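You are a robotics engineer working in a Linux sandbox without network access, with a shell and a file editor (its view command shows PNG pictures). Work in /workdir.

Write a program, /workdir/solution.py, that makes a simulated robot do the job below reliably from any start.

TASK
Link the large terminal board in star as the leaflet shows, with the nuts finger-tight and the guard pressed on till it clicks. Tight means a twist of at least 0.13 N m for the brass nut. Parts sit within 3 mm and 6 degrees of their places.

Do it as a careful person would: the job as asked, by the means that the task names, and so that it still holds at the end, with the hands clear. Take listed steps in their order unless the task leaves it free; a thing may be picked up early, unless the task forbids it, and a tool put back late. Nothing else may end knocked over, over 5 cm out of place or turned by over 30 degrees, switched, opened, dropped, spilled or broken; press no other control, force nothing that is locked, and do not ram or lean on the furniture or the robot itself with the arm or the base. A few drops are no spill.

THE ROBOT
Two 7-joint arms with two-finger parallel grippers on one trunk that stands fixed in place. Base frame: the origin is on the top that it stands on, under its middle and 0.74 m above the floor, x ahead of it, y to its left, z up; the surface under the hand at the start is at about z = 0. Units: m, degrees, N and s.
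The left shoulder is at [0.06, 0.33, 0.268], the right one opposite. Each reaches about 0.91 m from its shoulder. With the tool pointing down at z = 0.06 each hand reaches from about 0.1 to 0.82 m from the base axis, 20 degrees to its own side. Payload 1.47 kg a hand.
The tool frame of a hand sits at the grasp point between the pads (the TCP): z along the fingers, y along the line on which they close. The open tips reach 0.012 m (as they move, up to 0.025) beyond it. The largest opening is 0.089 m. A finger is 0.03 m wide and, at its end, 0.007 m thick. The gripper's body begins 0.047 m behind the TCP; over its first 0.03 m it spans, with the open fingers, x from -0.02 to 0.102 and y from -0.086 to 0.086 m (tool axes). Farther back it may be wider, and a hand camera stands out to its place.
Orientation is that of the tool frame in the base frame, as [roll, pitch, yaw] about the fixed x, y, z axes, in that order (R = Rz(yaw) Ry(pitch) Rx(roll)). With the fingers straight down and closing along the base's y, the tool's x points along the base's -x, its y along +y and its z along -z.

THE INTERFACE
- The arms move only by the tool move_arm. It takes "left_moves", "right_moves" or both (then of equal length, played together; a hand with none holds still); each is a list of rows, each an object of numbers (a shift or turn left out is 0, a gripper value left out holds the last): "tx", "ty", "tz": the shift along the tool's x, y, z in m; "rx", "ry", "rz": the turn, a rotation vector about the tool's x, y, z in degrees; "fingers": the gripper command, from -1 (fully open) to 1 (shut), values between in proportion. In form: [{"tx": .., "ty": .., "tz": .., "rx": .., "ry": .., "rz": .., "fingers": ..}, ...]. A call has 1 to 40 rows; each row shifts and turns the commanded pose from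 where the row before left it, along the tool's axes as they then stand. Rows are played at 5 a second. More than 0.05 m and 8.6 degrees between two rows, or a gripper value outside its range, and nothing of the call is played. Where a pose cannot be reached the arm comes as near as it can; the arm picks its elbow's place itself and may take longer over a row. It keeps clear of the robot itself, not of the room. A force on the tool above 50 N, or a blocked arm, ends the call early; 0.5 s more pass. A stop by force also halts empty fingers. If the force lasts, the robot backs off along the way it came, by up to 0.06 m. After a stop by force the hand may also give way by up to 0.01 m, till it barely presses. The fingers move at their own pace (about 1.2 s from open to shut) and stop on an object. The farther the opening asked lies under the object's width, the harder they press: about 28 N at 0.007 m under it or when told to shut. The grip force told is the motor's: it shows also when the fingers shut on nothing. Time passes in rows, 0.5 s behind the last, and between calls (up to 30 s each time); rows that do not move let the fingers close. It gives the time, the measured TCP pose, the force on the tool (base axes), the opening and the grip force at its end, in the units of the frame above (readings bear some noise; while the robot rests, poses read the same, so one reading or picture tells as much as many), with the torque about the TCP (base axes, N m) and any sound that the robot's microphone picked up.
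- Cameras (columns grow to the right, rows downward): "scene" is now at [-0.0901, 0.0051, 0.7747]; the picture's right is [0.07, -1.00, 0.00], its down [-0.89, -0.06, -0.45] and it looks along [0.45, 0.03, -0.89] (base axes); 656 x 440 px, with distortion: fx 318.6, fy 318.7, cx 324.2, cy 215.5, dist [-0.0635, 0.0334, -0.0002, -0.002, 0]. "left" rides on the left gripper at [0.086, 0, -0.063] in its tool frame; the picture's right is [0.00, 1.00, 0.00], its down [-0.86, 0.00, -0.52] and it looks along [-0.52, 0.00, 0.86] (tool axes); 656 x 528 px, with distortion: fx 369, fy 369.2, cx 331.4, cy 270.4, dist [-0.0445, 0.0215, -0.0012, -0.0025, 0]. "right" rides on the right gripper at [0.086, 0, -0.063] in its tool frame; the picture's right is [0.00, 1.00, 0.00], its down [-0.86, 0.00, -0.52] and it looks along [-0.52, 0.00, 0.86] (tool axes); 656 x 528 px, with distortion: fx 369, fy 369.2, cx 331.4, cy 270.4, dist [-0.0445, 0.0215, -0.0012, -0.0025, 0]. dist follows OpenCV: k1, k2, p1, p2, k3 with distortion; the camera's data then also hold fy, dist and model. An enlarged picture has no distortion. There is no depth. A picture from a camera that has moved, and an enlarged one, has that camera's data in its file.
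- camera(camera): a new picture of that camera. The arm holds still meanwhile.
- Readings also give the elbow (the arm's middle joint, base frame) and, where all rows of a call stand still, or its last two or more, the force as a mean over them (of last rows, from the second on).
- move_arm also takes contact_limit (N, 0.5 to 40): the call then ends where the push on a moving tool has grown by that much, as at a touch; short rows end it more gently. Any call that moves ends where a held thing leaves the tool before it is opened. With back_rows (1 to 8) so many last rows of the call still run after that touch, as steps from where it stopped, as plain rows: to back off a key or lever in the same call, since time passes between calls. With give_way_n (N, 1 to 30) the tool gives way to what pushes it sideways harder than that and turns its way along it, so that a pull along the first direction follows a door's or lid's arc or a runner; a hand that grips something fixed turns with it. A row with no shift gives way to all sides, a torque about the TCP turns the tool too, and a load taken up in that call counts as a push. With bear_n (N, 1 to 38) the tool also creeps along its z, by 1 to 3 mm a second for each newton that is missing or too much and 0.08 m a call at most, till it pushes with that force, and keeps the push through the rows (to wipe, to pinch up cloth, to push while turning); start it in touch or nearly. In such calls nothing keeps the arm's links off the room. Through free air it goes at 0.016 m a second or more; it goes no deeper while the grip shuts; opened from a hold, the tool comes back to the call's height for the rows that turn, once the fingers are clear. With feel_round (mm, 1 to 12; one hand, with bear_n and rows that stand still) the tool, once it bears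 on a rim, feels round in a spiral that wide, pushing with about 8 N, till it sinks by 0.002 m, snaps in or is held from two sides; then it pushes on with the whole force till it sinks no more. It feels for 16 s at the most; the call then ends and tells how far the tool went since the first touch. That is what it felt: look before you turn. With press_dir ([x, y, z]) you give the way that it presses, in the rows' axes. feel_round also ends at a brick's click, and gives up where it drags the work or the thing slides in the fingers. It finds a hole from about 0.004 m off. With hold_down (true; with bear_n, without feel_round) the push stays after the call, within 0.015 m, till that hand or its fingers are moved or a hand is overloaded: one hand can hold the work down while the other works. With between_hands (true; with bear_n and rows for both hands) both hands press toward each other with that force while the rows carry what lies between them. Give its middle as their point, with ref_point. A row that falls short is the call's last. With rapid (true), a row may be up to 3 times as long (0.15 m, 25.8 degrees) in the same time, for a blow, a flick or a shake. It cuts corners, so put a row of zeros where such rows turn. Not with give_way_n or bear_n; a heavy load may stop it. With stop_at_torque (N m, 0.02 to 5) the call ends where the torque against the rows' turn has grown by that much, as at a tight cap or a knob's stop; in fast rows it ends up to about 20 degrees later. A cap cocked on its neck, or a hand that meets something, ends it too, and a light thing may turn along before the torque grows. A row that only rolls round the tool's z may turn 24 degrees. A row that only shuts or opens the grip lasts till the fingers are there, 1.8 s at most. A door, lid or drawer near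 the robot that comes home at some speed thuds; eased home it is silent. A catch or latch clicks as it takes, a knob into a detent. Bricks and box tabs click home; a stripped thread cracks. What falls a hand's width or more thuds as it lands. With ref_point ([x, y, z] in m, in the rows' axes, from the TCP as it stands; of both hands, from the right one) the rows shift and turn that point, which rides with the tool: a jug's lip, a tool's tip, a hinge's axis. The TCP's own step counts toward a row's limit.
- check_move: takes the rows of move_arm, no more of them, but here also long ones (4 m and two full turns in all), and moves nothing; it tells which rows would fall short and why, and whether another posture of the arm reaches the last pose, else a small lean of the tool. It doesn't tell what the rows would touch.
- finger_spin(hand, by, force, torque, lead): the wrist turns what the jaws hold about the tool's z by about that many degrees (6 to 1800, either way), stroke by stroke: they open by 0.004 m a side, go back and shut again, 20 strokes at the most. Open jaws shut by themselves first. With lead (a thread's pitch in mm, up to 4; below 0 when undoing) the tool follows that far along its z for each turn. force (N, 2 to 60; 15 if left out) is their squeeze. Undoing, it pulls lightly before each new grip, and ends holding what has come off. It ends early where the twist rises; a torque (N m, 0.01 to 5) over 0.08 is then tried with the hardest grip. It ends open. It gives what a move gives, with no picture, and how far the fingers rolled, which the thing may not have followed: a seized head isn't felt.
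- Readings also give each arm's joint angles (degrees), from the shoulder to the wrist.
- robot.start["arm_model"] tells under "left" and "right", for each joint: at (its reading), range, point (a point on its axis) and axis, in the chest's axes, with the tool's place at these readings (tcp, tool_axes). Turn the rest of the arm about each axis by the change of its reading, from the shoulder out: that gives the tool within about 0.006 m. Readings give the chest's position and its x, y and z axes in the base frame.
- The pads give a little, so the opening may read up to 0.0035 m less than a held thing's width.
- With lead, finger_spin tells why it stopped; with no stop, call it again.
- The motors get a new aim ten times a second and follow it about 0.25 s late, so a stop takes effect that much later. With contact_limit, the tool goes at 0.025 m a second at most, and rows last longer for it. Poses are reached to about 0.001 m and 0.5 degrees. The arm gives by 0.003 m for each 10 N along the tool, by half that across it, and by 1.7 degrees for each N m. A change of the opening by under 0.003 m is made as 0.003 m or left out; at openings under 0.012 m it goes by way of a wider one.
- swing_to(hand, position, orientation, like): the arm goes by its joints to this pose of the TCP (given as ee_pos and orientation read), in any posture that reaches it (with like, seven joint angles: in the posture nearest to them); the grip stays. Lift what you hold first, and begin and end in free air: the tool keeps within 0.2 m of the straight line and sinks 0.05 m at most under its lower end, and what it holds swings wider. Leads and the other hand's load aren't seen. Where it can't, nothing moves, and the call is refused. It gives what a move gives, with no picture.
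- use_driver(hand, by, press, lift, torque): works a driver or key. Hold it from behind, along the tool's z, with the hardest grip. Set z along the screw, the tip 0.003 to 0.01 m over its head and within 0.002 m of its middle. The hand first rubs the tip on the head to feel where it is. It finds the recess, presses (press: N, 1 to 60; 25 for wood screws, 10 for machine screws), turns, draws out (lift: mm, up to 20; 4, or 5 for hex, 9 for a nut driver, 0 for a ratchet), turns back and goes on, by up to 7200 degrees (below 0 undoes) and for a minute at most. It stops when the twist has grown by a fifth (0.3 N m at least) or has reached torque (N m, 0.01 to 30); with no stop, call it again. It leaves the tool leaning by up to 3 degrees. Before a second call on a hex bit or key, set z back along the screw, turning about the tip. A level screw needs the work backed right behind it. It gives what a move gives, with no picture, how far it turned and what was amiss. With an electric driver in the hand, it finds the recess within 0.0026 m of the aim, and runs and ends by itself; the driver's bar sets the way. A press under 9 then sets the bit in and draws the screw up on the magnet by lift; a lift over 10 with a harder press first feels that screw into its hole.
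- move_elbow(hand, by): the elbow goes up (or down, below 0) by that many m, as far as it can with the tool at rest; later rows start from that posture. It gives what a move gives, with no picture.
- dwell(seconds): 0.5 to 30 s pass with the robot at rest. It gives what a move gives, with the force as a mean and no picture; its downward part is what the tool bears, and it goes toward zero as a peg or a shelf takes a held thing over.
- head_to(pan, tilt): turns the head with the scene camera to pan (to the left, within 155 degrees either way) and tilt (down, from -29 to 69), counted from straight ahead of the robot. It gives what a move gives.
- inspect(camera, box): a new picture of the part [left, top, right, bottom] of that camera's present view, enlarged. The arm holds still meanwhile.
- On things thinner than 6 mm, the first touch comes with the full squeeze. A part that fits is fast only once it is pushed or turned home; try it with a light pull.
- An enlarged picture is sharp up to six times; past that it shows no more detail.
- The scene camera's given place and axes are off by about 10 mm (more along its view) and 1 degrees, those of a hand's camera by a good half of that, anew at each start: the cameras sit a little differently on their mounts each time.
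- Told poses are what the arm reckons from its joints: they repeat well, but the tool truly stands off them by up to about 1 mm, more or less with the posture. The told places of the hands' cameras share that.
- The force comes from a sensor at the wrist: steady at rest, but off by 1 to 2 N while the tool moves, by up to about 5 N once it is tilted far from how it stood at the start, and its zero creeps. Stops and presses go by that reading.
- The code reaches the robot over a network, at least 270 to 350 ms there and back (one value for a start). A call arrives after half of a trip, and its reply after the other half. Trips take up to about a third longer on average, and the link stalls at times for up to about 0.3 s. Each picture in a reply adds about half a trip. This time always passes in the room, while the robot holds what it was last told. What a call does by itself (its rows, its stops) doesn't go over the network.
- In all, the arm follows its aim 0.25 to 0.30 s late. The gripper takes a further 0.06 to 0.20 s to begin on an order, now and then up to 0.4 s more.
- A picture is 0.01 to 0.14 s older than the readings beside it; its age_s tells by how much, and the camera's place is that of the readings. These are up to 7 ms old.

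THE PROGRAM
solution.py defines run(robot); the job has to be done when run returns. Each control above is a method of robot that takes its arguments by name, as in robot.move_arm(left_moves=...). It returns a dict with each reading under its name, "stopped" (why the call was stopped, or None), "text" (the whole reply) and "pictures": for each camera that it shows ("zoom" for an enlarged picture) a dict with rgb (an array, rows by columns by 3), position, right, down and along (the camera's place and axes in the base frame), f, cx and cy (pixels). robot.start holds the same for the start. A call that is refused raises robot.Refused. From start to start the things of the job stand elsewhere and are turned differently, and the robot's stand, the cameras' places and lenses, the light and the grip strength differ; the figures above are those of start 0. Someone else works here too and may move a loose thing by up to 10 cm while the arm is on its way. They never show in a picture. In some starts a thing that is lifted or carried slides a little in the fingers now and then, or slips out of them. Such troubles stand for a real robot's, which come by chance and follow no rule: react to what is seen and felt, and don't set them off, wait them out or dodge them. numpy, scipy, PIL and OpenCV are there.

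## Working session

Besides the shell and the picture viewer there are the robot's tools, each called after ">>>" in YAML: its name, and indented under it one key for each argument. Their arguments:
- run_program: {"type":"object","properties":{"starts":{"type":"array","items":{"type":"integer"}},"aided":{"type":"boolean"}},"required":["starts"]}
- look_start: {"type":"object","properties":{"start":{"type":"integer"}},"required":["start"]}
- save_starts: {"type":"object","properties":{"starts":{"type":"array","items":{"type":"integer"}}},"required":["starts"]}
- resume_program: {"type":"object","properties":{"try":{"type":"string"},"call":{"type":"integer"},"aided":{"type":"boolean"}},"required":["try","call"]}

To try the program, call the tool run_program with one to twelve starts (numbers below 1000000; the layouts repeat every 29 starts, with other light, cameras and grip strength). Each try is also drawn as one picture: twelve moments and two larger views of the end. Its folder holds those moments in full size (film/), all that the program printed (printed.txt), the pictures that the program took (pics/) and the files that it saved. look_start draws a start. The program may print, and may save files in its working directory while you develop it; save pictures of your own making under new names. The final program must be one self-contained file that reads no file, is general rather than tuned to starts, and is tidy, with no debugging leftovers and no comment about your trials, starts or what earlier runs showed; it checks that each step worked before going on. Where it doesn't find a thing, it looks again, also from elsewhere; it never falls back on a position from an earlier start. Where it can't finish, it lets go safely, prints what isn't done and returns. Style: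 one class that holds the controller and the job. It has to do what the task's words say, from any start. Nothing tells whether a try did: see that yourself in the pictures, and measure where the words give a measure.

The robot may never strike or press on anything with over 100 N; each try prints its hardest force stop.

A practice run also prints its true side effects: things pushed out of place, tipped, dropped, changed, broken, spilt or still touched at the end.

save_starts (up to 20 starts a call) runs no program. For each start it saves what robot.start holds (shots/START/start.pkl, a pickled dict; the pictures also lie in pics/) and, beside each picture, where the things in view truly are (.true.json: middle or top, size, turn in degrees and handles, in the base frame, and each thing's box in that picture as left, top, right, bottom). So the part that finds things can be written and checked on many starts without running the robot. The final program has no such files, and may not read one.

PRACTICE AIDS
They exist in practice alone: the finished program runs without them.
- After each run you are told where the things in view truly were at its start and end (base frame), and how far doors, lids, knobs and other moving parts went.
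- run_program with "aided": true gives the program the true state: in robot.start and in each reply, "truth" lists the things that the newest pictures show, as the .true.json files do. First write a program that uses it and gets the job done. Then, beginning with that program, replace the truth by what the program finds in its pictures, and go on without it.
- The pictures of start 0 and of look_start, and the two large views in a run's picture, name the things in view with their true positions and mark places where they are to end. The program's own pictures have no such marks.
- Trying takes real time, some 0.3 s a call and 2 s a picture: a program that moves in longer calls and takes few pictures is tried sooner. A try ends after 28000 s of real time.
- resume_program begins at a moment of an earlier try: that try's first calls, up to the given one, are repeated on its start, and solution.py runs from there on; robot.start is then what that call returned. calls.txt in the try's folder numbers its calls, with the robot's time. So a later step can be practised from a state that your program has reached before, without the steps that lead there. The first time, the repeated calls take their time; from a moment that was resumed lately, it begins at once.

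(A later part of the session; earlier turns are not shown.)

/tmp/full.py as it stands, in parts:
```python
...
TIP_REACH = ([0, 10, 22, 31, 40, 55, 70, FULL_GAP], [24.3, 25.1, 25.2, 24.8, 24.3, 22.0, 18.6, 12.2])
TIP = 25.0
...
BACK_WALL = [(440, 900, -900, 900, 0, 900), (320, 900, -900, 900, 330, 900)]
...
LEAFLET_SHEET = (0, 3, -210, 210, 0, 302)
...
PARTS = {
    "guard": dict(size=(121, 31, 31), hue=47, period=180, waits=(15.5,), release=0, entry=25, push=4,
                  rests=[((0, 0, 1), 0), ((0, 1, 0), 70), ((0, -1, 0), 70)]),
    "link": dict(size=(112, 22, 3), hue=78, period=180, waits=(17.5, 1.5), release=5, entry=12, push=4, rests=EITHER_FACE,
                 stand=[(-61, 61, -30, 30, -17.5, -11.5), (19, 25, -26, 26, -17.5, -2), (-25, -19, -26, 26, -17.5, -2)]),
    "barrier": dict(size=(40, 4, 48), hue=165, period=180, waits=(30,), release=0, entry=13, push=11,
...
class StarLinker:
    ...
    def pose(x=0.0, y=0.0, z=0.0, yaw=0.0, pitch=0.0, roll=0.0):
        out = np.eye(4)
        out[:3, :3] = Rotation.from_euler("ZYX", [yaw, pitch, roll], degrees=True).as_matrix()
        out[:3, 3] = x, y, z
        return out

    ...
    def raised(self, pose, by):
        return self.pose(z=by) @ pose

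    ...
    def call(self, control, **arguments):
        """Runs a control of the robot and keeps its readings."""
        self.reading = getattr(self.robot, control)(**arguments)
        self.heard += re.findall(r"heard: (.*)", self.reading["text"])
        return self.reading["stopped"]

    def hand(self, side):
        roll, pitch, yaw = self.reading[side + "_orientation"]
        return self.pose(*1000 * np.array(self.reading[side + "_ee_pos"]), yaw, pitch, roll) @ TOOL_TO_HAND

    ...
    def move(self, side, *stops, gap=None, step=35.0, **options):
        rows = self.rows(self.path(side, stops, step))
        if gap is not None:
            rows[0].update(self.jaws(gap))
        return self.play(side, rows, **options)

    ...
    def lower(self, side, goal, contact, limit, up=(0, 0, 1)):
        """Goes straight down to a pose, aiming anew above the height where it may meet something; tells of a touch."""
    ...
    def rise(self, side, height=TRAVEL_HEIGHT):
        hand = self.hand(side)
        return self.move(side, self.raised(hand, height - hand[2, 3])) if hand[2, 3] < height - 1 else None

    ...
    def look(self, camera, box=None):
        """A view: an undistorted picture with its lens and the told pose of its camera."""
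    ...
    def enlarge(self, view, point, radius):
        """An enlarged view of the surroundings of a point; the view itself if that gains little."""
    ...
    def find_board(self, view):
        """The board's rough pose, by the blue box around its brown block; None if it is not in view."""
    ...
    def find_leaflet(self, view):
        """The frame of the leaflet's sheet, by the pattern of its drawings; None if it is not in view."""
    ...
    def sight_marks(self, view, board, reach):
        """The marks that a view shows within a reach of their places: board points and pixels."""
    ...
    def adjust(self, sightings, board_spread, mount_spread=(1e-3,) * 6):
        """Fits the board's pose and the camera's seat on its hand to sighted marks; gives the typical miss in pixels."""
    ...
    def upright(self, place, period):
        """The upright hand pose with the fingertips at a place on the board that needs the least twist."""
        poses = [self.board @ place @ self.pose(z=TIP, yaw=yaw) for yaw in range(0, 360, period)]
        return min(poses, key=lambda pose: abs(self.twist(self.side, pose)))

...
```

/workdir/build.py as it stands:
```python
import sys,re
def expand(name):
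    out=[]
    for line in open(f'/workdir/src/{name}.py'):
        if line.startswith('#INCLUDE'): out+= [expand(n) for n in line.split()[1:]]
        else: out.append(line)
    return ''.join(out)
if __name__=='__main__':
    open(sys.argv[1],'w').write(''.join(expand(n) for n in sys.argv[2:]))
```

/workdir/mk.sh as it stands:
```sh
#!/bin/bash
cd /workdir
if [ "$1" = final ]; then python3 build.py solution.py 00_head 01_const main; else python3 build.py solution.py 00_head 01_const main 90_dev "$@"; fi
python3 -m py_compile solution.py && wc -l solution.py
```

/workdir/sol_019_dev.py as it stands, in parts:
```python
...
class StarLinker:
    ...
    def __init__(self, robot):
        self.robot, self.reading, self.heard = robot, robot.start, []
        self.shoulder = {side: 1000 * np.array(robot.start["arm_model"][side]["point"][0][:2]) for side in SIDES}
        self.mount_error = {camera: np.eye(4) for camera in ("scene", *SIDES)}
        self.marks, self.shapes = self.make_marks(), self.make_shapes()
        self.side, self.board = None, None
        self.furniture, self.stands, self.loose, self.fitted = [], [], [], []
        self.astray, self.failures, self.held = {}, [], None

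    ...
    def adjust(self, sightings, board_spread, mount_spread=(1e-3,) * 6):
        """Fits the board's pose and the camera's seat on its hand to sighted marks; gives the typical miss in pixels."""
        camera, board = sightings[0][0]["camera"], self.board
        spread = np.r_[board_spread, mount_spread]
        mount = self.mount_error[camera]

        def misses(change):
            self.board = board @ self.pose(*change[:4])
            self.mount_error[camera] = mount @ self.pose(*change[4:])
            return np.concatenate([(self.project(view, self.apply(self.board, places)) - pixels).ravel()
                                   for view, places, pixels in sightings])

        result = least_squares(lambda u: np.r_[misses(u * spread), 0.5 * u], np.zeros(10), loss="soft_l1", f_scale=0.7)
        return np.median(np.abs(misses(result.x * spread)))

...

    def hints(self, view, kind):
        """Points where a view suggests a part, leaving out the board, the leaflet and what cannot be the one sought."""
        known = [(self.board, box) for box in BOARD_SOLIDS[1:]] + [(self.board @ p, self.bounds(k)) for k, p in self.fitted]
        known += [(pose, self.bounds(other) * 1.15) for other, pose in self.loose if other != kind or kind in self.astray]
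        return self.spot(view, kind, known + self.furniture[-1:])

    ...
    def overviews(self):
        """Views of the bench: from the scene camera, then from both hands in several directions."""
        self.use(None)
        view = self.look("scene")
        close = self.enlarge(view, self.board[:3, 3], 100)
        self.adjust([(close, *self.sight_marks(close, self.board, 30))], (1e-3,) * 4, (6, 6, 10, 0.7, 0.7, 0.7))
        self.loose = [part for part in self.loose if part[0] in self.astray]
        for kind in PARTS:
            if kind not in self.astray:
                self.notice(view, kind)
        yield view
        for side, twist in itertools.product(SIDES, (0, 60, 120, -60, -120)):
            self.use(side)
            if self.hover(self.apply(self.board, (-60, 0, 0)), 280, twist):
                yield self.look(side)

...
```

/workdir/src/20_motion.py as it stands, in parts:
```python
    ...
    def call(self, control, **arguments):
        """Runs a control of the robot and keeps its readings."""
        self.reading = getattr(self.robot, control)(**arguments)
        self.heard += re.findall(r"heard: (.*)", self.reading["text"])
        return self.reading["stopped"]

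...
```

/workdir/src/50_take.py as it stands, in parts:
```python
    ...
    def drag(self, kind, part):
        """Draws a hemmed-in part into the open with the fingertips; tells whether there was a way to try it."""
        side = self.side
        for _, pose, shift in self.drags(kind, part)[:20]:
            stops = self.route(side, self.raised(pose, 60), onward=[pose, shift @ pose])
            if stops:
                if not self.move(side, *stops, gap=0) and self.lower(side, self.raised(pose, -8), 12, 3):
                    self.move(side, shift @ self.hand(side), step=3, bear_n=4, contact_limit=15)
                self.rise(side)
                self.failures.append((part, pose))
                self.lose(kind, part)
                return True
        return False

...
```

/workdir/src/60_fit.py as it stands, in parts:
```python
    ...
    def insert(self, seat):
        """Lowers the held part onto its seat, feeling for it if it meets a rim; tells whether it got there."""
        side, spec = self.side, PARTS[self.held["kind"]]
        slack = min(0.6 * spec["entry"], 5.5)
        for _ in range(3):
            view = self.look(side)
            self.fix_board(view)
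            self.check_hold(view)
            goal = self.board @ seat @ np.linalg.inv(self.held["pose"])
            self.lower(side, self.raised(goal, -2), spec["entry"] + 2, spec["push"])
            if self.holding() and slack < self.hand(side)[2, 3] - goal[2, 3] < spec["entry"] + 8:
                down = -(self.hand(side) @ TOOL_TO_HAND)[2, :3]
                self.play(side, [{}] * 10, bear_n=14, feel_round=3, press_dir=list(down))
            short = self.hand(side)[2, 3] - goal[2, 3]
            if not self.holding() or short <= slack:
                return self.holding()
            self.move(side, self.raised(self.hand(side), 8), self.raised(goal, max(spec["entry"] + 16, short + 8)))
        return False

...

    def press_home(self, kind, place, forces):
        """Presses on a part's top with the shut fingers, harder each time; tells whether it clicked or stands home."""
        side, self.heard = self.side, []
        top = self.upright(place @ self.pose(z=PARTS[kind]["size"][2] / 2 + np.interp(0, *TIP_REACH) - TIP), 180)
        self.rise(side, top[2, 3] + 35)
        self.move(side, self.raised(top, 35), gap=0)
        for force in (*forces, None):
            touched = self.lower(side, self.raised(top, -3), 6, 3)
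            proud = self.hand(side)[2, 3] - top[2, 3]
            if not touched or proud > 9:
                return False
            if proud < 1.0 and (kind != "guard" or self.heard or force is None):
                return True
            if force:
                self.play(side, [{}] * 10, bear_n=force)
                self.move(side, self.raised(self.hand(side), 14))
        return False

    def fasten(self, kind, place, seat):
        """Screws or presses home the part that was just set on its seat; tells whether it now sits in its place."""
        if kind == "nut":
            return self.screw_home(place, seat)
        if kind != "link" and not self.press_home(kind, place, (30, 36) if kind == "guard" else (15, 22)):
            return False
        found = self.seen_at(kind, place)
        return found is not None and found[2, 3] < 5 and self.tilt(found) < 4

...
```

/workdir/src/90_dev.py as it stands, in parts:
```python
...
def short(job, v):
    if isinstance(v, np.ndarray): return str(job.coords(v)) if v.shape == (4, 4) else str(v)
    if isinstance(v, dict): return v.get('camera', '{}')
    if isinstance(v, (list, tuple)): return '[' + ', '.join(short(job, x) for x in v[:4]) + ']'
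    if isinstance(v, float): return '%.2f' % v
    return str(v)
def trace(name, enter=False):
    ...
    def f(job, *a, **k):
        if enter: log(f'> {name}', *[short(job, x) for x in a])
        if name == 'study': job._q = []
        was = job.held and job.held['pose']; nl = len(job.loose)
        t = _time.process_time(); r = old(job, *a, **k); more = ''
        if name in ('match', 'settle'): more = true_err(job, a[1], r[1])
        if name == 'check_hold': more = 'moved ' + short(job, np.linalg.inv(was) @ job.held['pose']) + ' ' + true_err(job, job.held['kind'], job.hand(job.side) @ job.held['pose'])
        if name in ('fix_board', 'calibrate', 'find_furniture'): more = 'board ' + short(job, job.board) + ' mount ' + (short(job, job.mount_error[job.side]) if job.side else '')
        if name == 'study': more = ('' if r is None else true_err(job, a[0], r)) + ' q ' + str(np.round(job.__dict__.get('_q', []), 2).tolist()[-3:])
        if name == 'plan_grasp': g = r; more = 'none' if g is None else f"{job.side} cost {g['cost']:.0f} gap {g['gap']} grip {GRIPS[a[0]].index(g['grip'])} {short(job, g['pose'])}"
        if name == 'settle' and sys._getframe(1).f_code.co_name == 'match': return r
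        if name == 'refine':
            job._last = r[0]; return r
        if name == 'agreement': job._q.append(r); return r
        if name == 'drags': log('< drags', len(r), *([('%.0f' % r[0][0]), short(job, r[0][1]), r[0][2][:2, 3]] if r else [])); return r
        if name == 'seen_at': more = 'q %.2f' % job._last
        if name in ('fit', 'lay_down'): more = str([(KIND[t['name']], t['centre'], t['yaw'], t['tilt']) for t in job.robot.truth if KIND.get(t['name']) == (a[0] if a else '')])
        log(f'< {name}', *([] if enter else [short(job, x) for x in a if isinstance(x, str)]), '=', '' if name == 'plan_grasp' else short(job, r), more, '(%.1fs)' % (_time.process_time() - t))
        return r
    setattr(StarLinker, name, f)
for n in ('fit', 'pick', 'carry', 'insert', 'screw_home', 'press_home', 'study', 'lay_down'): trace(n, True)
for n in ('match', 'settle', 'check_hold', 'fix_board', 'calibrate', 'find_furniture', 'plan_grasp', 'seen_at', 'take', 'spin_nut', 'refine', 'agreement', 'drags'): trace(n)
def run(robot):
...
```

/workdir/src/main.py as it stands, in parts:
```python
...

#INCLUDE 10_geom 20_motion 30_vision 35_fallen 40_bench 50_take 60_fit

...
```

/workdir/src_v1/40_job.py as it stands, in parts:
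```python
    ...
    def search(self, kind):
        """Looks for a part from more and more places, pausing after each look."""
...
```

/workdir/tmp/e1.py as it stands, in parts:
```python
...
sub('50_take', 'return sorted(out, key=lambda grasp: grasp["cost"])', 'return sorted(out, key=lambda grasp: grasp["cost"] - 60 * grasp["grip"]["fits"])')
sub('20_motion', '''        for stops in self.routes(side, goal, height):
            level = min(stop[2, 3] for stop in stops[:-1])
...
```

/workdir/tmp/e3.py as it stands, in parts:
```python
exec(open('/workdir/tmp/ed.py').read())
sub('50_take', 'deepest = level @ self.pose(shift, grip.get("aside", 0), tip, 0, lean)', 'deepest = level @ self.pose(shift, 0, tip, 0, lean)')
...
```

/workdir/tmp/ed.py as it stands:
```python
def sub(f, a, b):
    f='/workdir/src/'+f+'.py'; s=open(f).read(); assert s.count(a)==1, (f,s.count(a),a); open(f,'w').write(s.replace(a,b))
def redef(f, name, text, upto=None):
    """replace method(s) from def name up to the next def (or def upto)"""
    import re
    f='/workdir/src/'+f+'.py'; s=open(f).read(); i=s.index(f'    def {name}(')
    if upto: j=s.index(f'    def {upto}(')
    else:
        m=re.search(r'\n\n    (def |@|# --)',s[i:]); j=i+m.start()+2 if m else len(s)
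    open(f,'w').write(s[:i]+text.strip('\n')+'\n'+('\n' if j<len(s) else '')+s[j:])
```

```bash
cd /workdir; cat > tmp/e4.py <<'EOF'
exec(open('/workdir/tmp/ed.py').read())
sub('main', 'self.robot, self.reading, self.heard = robot, robot.start, []', 'self.robot, self.reading, self.clicked = robot, robot.start, False')
sub('20_motion', '''self.heard += re.findall(r"heard: (.*)", self.reading["text"])''', '''self.clicked |= bool(re.search(r"heard: .*(snap|click)", self.reading["text"]))''')
sub('60_fit', '''        slack = min(0.6 * spec["entry"], 5.5)
''', '''        slack, self.clicked = min(0.6 * spec["entry"], 5.5), False
''')
redef('60_fit', 'press_home', '''
    def press_home(self, kind, place, forces):
        """Presses on a part's top with the shut fingers, harder each time; tells whether it is home. The guard is
        pressed until it clicks."""
        side = self.side
        top = self.upright(place @ self.pose(z=PARTS[kind]["size"][2] / 2 + np.interp(0, *TIP_REACH) - TIP), 180)
        self.rise(side, top[2, 3] + 35)
        self.move(side, self.raised(top, 35), gap=0)
        if not self.lower(side, self.raised(top, -3), 12, 3):
            return False
        for force in forces:
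            proud = (self.hand(side) - top)[2, 3]
            if proud > 9 or proud < 1 and (self.clicked or kind != "guard"):
                break
            self.move(side, self.raised(top, -15), step=2, contact_limit=force)
        return (self.hand(side) - top)[2, 3] < 2.2
''')
sub('60_fit', '(30, 36) if kind == "guard" else (15, 22)', '(24, 32) if kind == "guard" else (14, 22)')
sub('50_take', '''                    self.move(side, shift @ self.hand(side), step=3, bear_n=4, contact_limit=15)
''', '''                    pressing = self.raised(self.hand(side), -2)
                    self.move(side, pressing, shift @ pressing, step=3, contact_limit=22)
''')
sub('30_vision', '''        camera, board = sightings[0][0]["camera"], self.board
''', '''        if not any(len(places) for _, places, _ in sightings):
            return np.inf
        camera, board = sightings[0][0]["camera"], self.board
''')
redef('40_bench', 'find_furniture', '''
    def note_furniture(self, view):
        """Notes the wall behind the board, and the leaflet; tells whether the view shows the leaflet."""
        leaflet = self.find_leaflet(view)
        if leaflet is not None:
            self.furniture = [(self.pose(self.board[0, 3]), box) for box in BACK_WALL] + [(leaflet, LEAFLET_SHEET)]
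        return leaflet is not None

    def find_furniture(self):
        """Finds the board and the leaflet roughly with the scene camera, turning the head if need be."""
        for turn in (None, (0, 58), (-20, 58), (20, 58)):
            if turn:
                self.call("head_to", pan=turn[0], tilt=turn[1])
            view = self.look("scene")
            self.board = self.find_board(view)
            if self.board is not None and self.note_furniture(view):
                return
        raise RuntimeError("the board or the leaflet is not to be seen")
''')
sub('40_bench', '''    def hints(self, view, kind):''', '''    def fix_scene(self, view):
        """Corrects the seat of the scene camera by the board's marks, and with it the leaflet's pose."""
        rough = self.find_board(view)
        shown = self.board if rough is None else self.pose(*(rough - self.board)[:2, 3]) @ self.board
        close = self.enlarge(view, shown[:3, 3], 100)
        self.adjust([(close, *self.sight_marks(close, shown, 30))], (1e-3,) * 4, (6, 6, 10, 0.7, 0.7, 0.7))
        self.note_furniture(view)

    def hints(self, view, kind):''')
sub('40_bench', '''        close = self.enlarge(view, self.board[:3, 3], 100)
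        self.adjust([(close, *self.sight_marks(close, self.board, 30))], (1e-3,) * 4, (6, 6, 10, 0.7, 0.7, 0.7))
        self.loose''', '''        self.fix_scene(view)
        self.loose''')
sub('90_dev', "if name in ('fix_board', 'calibrate', 'find_furniture'):", "if name == 'fix_scene': more = 'mount ' + short(job, job.mount_error['scene']) + ' leaflet ' + short(job, job.furniture[-1][0] @ job.pose(z=151))\n        if name in ('fix_board', 'calibrate', 'find_furniture'):")
sub('90_dev', "'fix_board', 'calibrate', 'find_furniture', 'plan_grasp'", "'fix_board', 'fix_scene', 'calibrate', 'find_furniture', 'plan_grasp'")
EOF
python3 tmp/e4.py; ./mk.sh; sed -n 1,3p src/92_drop.py
```

```text
1490 solution.py
import random
DROPS = {'link': 2, 'barrier': 2, 'guard': 1}
def _carry(job, seat, old=StarLinker.carry):
```

>>> run_program:
  starts: [225,226,227,228,229,220,214,230]
  aided: true

```text
start 225: the program ran to its end; ended at 963 s after 256 calls; force stops 0; side effects: none; picture: runs/027_start225/film.png
truly, at the start (base frame, m): star link middle [0.34, 0.06, 0.018], turned 0.0 degrees; phase barrier middle [0.295, -0.352, 0.03], turned -90.0 degrees; phase barrier middle [0.295, -0.408, 0.03], turned -90.0 degrees; brass nut middle [0.263, 0.128, 0.005], turned 150.0 degrees; brass nut middle [0.346, 0.112, 0.005], turned 128.0 degrees; brass nut middle [0.174, -0.07, 0.005], turned 4.0 degrees; finger guard middle [0.357, -0.52, 0.016], turned -6.0 degrees; leaflet middle [0.641, -0.084, 0.133], turned -74.0 degrees
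truly, at the end (base frame, m): star link middle [0.382, -0.149, 0.046], turned -90.0 degrees; phase barrier middle [0.335, -0.127, 0.06], turned -90.0 degrees; phase barrier middle [0.335, -0.172, 0.06], turned -90.0 degrees; brass nut middle [0.382, -0.15, 0.052], turned 106.0 degrees; brass nut middle [0.382, -0.105, 0.052], turned 163.0 degrees; brass nut middle [0.382, -0.195, 0.052], turned -17.0 degrees; finger guard middle [0.382, -0.15, 0.052], turned 89.0 degrees
The board is linked in star.
t 962.9 calls 256 astray []

start 226: the program ran to its end; ended at 917 s after 242 calls; force stops 0; side effects: none; picture: runs/027_start226/film.png
truly, at the start (base frame, m): star link middle [0.29, 0.16, 0.018], turned 0.0 degrees; phase barrier middle [0.245, -0.252, 0.03], turned -90.0 degrees; phase barrier middle [0.245, -0.308, 0.03], turned -90.0 degrees; brass nut middle [0.533, 0.055, 0.005], turned -170.0 degrees; brass nut middle [0.488, 0.064, 0.005], turned -73.0 degrees; brass nut middle [0.297, 0.291, 0.005], turned 101.0 degrees; finger guard middle [0.145, -0.175, 0.016], turned -60.0 degrees; leaflet middle [0.665, -0.054, 0.133], turned -91.0 degrees
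truly, at the end (base frame, m): star link middle [0.333, -0.05, 0.046], turned -90.0 degrees; phase barrier middle [0.285, -0.027, 0.06], turned -90.0 degrees; phase barrier middle [0.285, -0.072, 0.06], turned -90.0 degrees; brass nut middle [0.333, -0.05, 0.052], turned -86.0 degrees; brass nut middle [0.333, -0.005, 0.052], turned -76.0 degrees; brass nut middle [0.333, -0.095, 0.054], turned -166.0 degrees; finger guard middle [0.332, -0.05, 0.052], turned -91.0 degrees
The board is linked in star.
t 916.5 calls 242 astray []

start 227: the program ran to its end; ended at 962 s after 238 calls; force stops 0; side effects: none; picture: runs/027_start227/film.png
truly, at the start (base frame, m): star link middle [0.24, 0.16, 0.018], turned 0.0 degrees; phase barrier middle [0.195, -0.252, 0.03], turned -90.0 degrees; phase barrier middle [0.195, -0.308, 0.03], turned -90.0 degrees; brass nut middle [0.374, 0.092, 0.005], turned 63.0 degrees; brass nut middle [0.251, 0.268, 0.005], turned -178.0 degrees; brass nut middle [0.154, 0.117, 0.005], turned -17.0 degrees; finger guard middle [0.081, -0.115, 0.016], turned 140.0 degrees; leaflet middle [0.58, 0.02, 0.133], turned -106.0 degrees
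truly, at the end (base frame, m): star link middle [0.282, -0.05, 0.046], turned -90.0 degrees; phase barrier middle [0.235, -0.028, 0.06], turned -90.0 degrees; phase barrier middle [0.235, -0.073, 0.06], turned -90.0 degrees; brass nut middle [0.282, -0.005, 0.052], turned -17.0 degrees; brass nut middle [0.282, -0.095, 0.052], turned 103.0 degrees; brass nut middle [0.282, -0.05, 0.052], turned -120.0 degrees; finger guard middle [0.282, -0.05, 0.052], turned -90.0 degrees
The board is linked in star.
t 961.7 calls 238 astray []

start 228: the program ran to its end; ended at 948 s after 246 calls; force stops 0; side effects: none; picture: runs/027_start228/film.png
truly, at the start (base frame, m): star link middle [0.34, 0.21, 0.018], turned 0.0 degrees; phase barrier middle [0.295, -0.202, 0.03], turned -90.0 degrees; phase barrier middle [0.295, -0.258, 0.03], turned -90.0 degrees; brass nut middle [0.208, 0.212, 0.005], turned 115.0 degrees; brass nut middle [0.145, 0.263, 0.005], turned -146.0 degrees; brass nut middle [0.485, 0.283, 0.005], turned -96.0 degrees; finger guard middle [0.144, -0.09, 0.016], turned -17.0 degrees; leaflet middle [0.703, 0.04, 0.133], turned -99.0 degrees
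truly, at the end (base frame, m): star link middle [0.383, 0.0, 0.046], turned -91.0 degrees; phase barrier middle [0.335, 0.023, 0.06], turned -90.0 degrees; phase barrier middle [0.335, -0.022, 0.06], turned -90.0 degrees; brass nut middle [0.383, 0.045, 0.052], turned 92.0 degrees; brass nut middle [0.383, -0.045, 0.052], turned 170.0 degrees; brass nut middle [0.383, 0.0, 0.052], turned -76.0 degrees; finger guard middle [0.382, 0.0, 0.052], turned 90.0 degrees
The board is linked in star.
t 948.0 calls 246 astray []

start 229: the program ran to its end; ended at 933 s after 237 calls; force stops 0; side effects: none; picture: runs/027_start229/film.png
truly, at the start (base frame, m): star link middle [0.34, 0.21, 0.018], turned 0.0 degrees; phase barrier middle [0.295, -0.202, 0.03], turned -90.0 degrees; phase barrier middle [0.295, -0.258, 0.03], turned -90.0 degrees; brass nut middle [0.194, 0.213, 0.005], turned -70.0 degrees; brass nut middle [0.221, 0.062, 0.005], turned 103.0 degrees; brass nut middle [0.538, 0.051, 0.005], turned -78.0 degrees; finger guard middle [0.41, -0.288, 0.016], turned -137.0 degrees; leaflet middle [0.702, 0.082, 0.133], turned -89.0 degrees
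truly, at the end (base frame, m): star link middle [0.382, 0.0, 0.046], turned -90.0 degrees; phase barrier middle [0.335, 0.023, 0.06], turned -90.0 degrees; phase barrier middle [0.335, -0.022, 0.06], turned -90.0 degrees; brass nut middle [0.383, -0.045, 0.052], turned -138.0 degrees; brass nut middle [0.383, 0.045, 0.052], turned 103.0 degrees; brass nut middle [0.383, 0.0, 0.052], turned -76.0 degrees; finger guard middle [0.382, 0.0, 0.052], turned -90.0 degrees
The board is linked in star.
t 933.3 calls 237 astray []

start 220: the program ran to its end; ended at 942 s after 254 calls; force stops 0; side effects: none; picture: runs/027_start220/film.png
truly, at the start (base frame, m): star link middle [0.34, 0.26, 0.018], turned 0.0 degrees; phase barrier middle [0.295, -0.152, 0.03], turned -90.0 degrees; phase barrier middle [0.295, -0.208, 0.03], turned -90.0 degrees; brass nut middle [0.183, 0.055, 0.005], turned -43.0 degrees; brass nut middle [0.252, 0.249, 0.005], turned -70.0 degrees; brass nut middle [0.388, 0.323, 0.005], turned 96.0 degrees; finger guard middle [0.41, -0.152, 0.016], turned 45.0 degrees; leaflet middle [0.595, -0.061, 0.133], turned -90.0 degrees
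truly, at the end (base frame, m): star link middle [0.382, 0.05, 0.046], turned -90.0 degrees; phase barrier middle [0.335, 0.073, 0.06], turned -90.0 degrees; phase barrier middle [0.335, 0.028, 0.06], turned -90.0 degrees; brass nut middle [0.383, 0.005, 0.052], turned -101.0 degrees; brass nut middle [0.382, 0.095, 0.052], turned -136.0 degrees; brass nut middle [0.382, 0.05, 0.052], turned -31.0 degrees; finger guard middle [0.382, 0.05, 0.052], turned 91.0 degrees
The board is linked in star.
t 942.2 calls 254 astray []

start 214: the program ran to its end; ended at 937 s after 242 calls; force stops 0; side effects: none; picture: runs/027_start214/film.png
truly, at the start (base frame, m): star link middle [0.29, 0.16, 0.018], turned 0.0 degrees; phase barrier middle [0.245, -0.252, 0.03], turned -90.0 degrees; phase barrier middle [0.245, -0.308, 0.03], turned -90.0 degrees; brass nut middle [0.139, -0.015, 0.005], turned -87.0 degrees; brass nut middle [0.14, 0.108, 0.005], turned -10.0 degrees; brass nut middle [0.348, 0.343, 0.005], turned 104.0 degrees; finger guard middle [0.446, -0.043, 0.016], turned -76.0 degrees; leaflet middle [0.661, -0.063, 0.133], turned -97.0 degrees
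truly, at the end (base frame, m): star link middle [0.333, -0.049, 0.046], turned -90.0 degrees; phase barrier middle [0.285, -0.028, 0.06], turned -90.0 degrees; phase barrier middle [0.285, -0.072, 0.06], turned -90.0 degrees; brass nut middle [0.332, -0.005, 0.052], turned -135.0 degrees; brass nut middle [0.332, -0.05, 0.052], turned -29.0 degrees; brass nut middle [0.332, -0.095, 0.052], turned 46.0 degrees; finger guard middle [0.332, -0.05, 0.052], turned 91.0 degrees
The board is linked in star.
t 936.6 calls 242 astray []

start 230: the program ran to its end; ended at 1024 s after 296 calls; force stops 0; side effects: none; picture: runs/027_start230/film.png
truly, at the start (base frame, m): star link middle [0.29, 0.16, 0.018], turned 0.0 degrees; phase barrier middle [0.245, -0.252, 0.03], turned -90.0 degrees; phase barrier middle [0.245, -0.308, 0.03], turned -90.0 degrees; brass nut middle [0.43, 0.124, 0.005], turned 21.0 degrees; brass nut middle [0.217, 0.258, 0.005], turned -9.0 degrees; brass nut middle [0.09, 0.03, 0.005], turned -11.0 degrees; finger guard middle [0.296, -0.195, 0.016], turned -177.0 degrees; leaflet middle [0.629, 0.036, 0.133], turned -104.0 degrees
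truly, at the end (base frame, m): star link middle [0.332, -0.049, 0.046], turned -90.0 degrees; phase barrier middle [0.285, -0.028, 0.06], turned -90.0 degrees; phase barrier middle [0.285, -0.072, 0.06], turned -90.0 degrees; brass nut middle [0.332, -0.005, 0.052], turned -1.0 degrees; brass nut middle [0.332, -0.05, 0.052], turned -96.0 degrees; brass nut middle [0.332, -0.095, 0.052], turned -138.0 degrees; finger guard middle [0.332, -0.05, 0.052], turned -90.0 degrees
The board is linked in star.
t 1023.9 calls 296 astray []
```

```bash
cd /workdir; ls; ls src runs | head -100; wc -l src/*.py solution.py
```

```text
__pycache__
build.py
mk.sh
pics
runs
shots
sol_019_dev.py
solution.py
src
src_v1
start0
tmp
runs:
002_start1
004_start1
005_start1
006_start1
007_start1
008_start1
009_start1
010_start9
011_start10
011_start16
011_start21
011_start27
011_start4
011_start9
012_start1
013_start13
013_start14
013_start16
013_start2
013_start22
013_start25
013_start27
013_start28
013_start8
013_start9
014_start10
014_start13
014_start3
014_start31
014_start37
014_start38
014_start4
014_start5
014_start56
014_start57
014_start6
014_start7
015_start58
015_start59
015_start61
015_start62
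015_start63
015_start65
015_start66
015_start68
015_start69
015_start72
015_start75
015_start77
016_start13
016_start27
016_start28
016_start3
017_start30
017_start31
017_start33
017_start34
017_start36
017_start37
017_start39
017_start40
018_start37
019_start116
019_start117
019_start118
019_start120
019_start121
019_start122
019_start123
019_start124
019_start125
019_start129
019_start143
019_start144
020_start155
020_start156
020_start157
020_start159
020_start160
020_start161
020_start162
020_start163
020_start164
020_start165
021_start166
021_start167
021_start168
021_start169
021_start170
021_start171
021_start172
021_start173
022_start171
023_start171
024_start170
025_start172
026_start206
026_start213
026_start214
    30 src/00_head.py
    79 src/01_const.py
    62 src/10_geom.py
   167 src/20_motion.py
   352 src/30_vision.py
    60 src/35_fallen.py
   208 src/40_bench.py
   251 src/50_take.py
   194 src/60_fit.py
    69 src/90_dev.py
     5 src/91_quick.py
    27 src/92_drop.py
     7 src/93_resume.py
     2 src/94_par.py
    73 src/exp_collect.py
    35 src/exp_drop.py
    45 src/exp_reach.py
    19 src/main.py
  1490 solution.py
  3175 total
```

```bash
cd /workdir; cat src/00_head.py src/01_const.py src/main.py
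```

```text
"""Links the large terminal board in star: link, three nuts, two barriers, guard.

Lengths are in mm, angles in degrees, poses are 4 x 4 matrices in the base frame.
Hand frame: at the TCP, y along the jaws' travel, z up the fingers, the camera on the -x side.
Part frame: at the part's middle, x along it, y across the faces that are gripped, z up.
Board frame: on the bench under the block's middle, x toward the row W2 U2 V2, z up.
"""
import functools
import itertools
import re

import cv2
import numpy as np
from scipy.optimize import least_squares
from scipy.spatial import ConvexHull
from scipy.spatial.transform import Rotation

SIDES = {"left": 1, "right": -1}
TOOL_TO_HAND = np.diag([-1.0, 1.0, -1.0, 1.0])
FULL_GAP = 88.8
TIP_REACH = ([0, 10, 22, 31, 40, 55, 70, FULL_GAP], [24.3, 25.1, 25.2, 24.8, 24.3, 22.0, 18.6, 12.2])
TIP = 25.0
TRAVEL_HEIGHT, HIGH = 150, 340
LEANS, MOST_TILT = (0, 15, -15, 28, -28, 44, -44), 52
CAMERA_POLE = [(-45, 45, -45, 45, 0, 100), (-70, 72, -28, 28, 90, 125)]

# An arm comes and goes tucked in. Postures at the side: the hand's distance from the shoulder, and the joint angles.
SIDEWAYS = 76
TUCKED = (280, [-SIDEWAYS, -38, 0, 128, 0, 90, 0])
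PARKED = (410, [80, 10, -155, 110, 3, 85, -5])

# The board: where its studs and slots are, what is solid, and the marks that the cameras fix it by.
STUD_ROW, STUD_PITCH, SLOT_X, BLOCK_TOP = 22.5, 45.0, -25.0, 36.3
BOARD_SOLIDS = [(-94, 94, -125, 125, 0, 10),  # plate
                (-79, 79, -98, 98, 0, 16), (-53, 53, -70, 70, 0, BLOCK_TOP),  # floor of the box, block
                *[(x - 2, x + 2, -98, 98, 0, 38) for x in (77.5, -77.5)],  # walls
                *[(-79, 79, y - 2, y + 2, 0, 38) for y in (96, -96)],
                *[(x - 8, x + 8, y - 8, y + 8, 0, 38) for x in (72, -72) for y in (90, -90)],  # corner posts
                *[(-97, -79, y - 12, y + 12, 0, 36) for y in (41, -41)],  # glands
                *[(-12, 12, y - 15, y + 15, 0, 52) for y in (109, -109)],  # clamps
                *[(x - 7, x + 7, y - 7, y + 7, 0, 17) for x in (82, -82) for y in (112, -112)],  # bolts
                *[(-47, -3, y - 5, y + 5, 0, 49) for y in (STUD_PITCH / 2, -STUD_PITCH / 2)],  # slots
                *[(x - half, x + half, y - half, y + half, 0, top) for y in (-STUD_PITCH, 0, STUD_PITCH)  # studs on their nuts
                  for x, half, top in ((STUD_ROW, 9, 44), (STUD_ROW, 5, 61), (-STUD_ROW, 9, 52), (-STUD_ROW, 5, 61))]]
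BACK_WALL = [(440, 900, -900, 900, 0, 900), (320, 900, -900, 900, 330, 900)]
LABELS = {"W2": (46.1, 45), "U2": (46.1, 0), "V2": (46.1, -45), "U1": (-47, 45), "V1": (-47, 0), "W1": (-47, -45)}
LETTER_WIDTH = {"W": 9.44, "U": 7.22, "V": 6.67}
STROKES = {"W": [[(-4, -3.3), (-2.05, 3), (0, -3.1), (2.05, 3), (4, -3.3)]],
           "U": [[(-2.3, -3.2), (-2.3, 1), (-1.6, 2.5), (0, 2.9), (1.6, 2.5), (2.3, 1), (2.3, -3.2)]],
           "V": [[(-2.5, -3.3), (0, 3), (2.5, -3.3)]],
           "1": [[(-1.6, -2), (0.25, -3.1), (0.25, 2.7)], [(-1.6, 2.75), (2, 2.75)]],
           "2": [[(-1.8, -1.8), (-1.4, -2.7), (0, -3.1), (1.3, -2.7), (1.7, -1.55), (1.1, -0.35), (-1.4, 1.7),
                  (-1.9, 2.7), (2, 2.7)]]}
LID_HOLES = [(x, y, 38.2) for x in (72, -72) for y in (90.1, -90.1)]
MARK_PIXEL = 0.25

# The leaflet: its sheet in a frame at the middle of its foot, and its dark drawings (y, z, half sizes, darkness).
LEAFLET_LEAN = 29.0
LEAFLET_SHEET = (0, 3, -210, 210, 0, 302)
LEAFLET_INK = [(-129, 68, 67, 53, 1.0), (22, 74, 55, 30, 1.0), (150, 202, 38, 22, 1.0), (-153, 181, 48, 40, 0.6),
               (50, 188, 38, 22, 0.4), (-54, 187, 38, 22, 0.4), (150, 53, 38, 22, 0.4), (25, 283, 170, 10, 0.5)]

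# The loose parts. hue: direction of the colour; period: turn after which it looks the same; waits: heights of its
# middle; release: how far above its place it is let go, and entry: how far above that it meets the board; push: force
# to get it in; stand: the fixture that it waits in, and sunk: how deep; rests: its axes that may point up when it is
# laid down, each with a cost.
EITHER_FACE = [((0, 0, 1), 0), ((0, 0, -1), 0)]
PARTS = {
    "guard": dict(size=(121, 31, 31), hue=47, period=180, waits=(15.5,), release=0, entry=25, push=4,
                  rests=[((0, 0, 1), 0), ((0, 1, 0), 70), ((0, -1, 0), 70)]),
    "link": dict(size=(112, 22, 3), hue=78, period=180, waits=(17.5, 1.5), release=5, entry=12, push=4, rests=EITHER_FACE,
                 stand=[(-61, 61, -30, 30, -17.5, -11.5), (19, 25, -26, 26, -17.5, -2), (-25, -19, -26, 26, -17.5, -2)]),
    "barrier": dict(size=(40, 4, 48), hue=165, period=180, waits=(30,), release=0, entry=13, push=11,
                    rests=[((0, 0, 1), 0), ((0, 1, 0), 8), ((0, -1, 0), 8)],
                    stand=[(-26, 26, -8, 8, -30, -12), (-32, 32, -24, 24, -30, -24)], sunk=13),
    "nut": dict(size=(19.6, 17, 10), hue=78, period=60, waits=(5,), release=9, entry=5, push=4, rests=EITHER_FACE),
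}

# Ways to grip a part. turn: yaw and roll that bring y across the gripped faces; size: of what is gripped, so turned;
# tip: height of the fingertips over its middle; shifts: places along it; fits: the part can be fitted from this grip,
# while from the others it is only moved or turned over; spare and aside: further opening, and shift across, for a
# leaning part that the jaws right.
ALONG_LINK = (0, 22, -22, 34, -34, 46, -46, 55, -55)
GRIPS = {
    "guard": [dict(turn=(0, 0), size=(121, 31, 31), tip=-2, shifts=(0, 42, -42), cost=0, fits=True),
              dict(turn=(0, 0), size=(121, 31, 31), tip=7.5, shifts=(0, 35, -35), cost=70, fits=False),
              dict(turn=(0, 90), size=(121, 31, 31), tip=7.5, shifts=(0, 35, -35), cost=70, fits=False)],
    "link": [dict(turn=(0, 0), size=(112, 22, 3), tip=-8.5, shifts=(0,), cost=0, fits=True),
             dict(turn=(0, 0), size=(112, 22, 3), tip=-3, shifts=ALONG_LINK, cost=70, fits=False),
             dict(turn=(0, 90), size=(112, 3, 22), tip=4, shifts=ALONG_LINK, cost=70, fits=False),
             *[dict(turn=(0, 45 * way), size=(112, 3, 18), tip=tip, shifts=ALONG_LINK, cost=110 + 3 * tip, fits=False,
                    spare=spare, aside=aside * way) for way in (1, -1) for tip, spare, aside in ((-2, 15, 0), (2, 2, -4))]],
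    "barrier": [dict(turn=(0, 0), size=(40, 4, 48), tip=8, shifts=(0, 8, -8), cost=0, fits=True),
                dict(turn=(90, 0), size=(4, 40, 48), tip=-3, shifts=(0, 6, -6), cost=30, fits=True),
                dict(turn=(0, 0), size=(40, 4, 48), tip=12, shifts=(0, 12, -12), cost=90, fits=False),
                dict(turn=(90, 0), size=(4, 40, 48), tip=-3, shifts=(0, 12, -12, 24, -24), cost=90, fits=False),
                dict(turn=(0, 90), size=(40, 48, 4), tip=-3, shifts=(0, 12, -12, 24, -24), cost=90, fits=False)],
    "nut": [dict(turn=(0, 0), size=(9.8, 17, 10), tip=-3, shifts=(0, 8, -8), cost=0, fits=True),
            dict(turn=(0, 0), size=(9.8, 17, 10), tip=-3, shifts=(0, 13, -13), cost=70, fits=False),
            dict(turn=(30, 0), size=(5, 19.6, 8), tip=-6, shifts=(0, 9, -9, 12, -12), cost=75, fits=False)],
}
CRAMPED = 150  # cost from which a grasp counts as hemmed in

# The leaflet's steps: the part, and its place in the board frame (x, y, z, yaw).
STEPS = [("link", (STUD_ROW, 0, 45.5, 90)),
         *[("nut", (STUD_ROW, y, 52, 0)) for y in (STUD_PITCH, 0, -STUD_PITCH)],
         *[("barrier", (SLOT_X, y, 60, 0)) for y in (STUD_PITCH / 2, -STUD_PITCH / 2)],
         ("guard", (STUD_ROW, 0, 51.5, 90))]
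THREAD_PITCH, TIGHT = 1.5, 0.2


class StarLinker:
    """The controller and the job."""

    def __init__(self, robot):
        self.robot, self.reading, self.clicked = robot, robot.start, False
        self.shoulder = {side: 1000 * np.array(robot.start["arm_model"][side]["point"][0][:2]) for side in SIDES}
        self.mount_error = {camera: np.eye(4) for camera in ("scene", *SIDES)}
        self.marks, self.shapes = self.make_marks(), self.make_shapes()
        self.side, self.board = None, None
        self.furniture, self.stands, self.loose, self.fitted = [], [], [], []
        self.astray, self.failures, self.held = {}, [], None

#INCLUDE 10_geom 20_motion 30_vision 35_fallen 40_bench 50_take 60_fit


def run(robot):
    StarLinker(robot).run()
```

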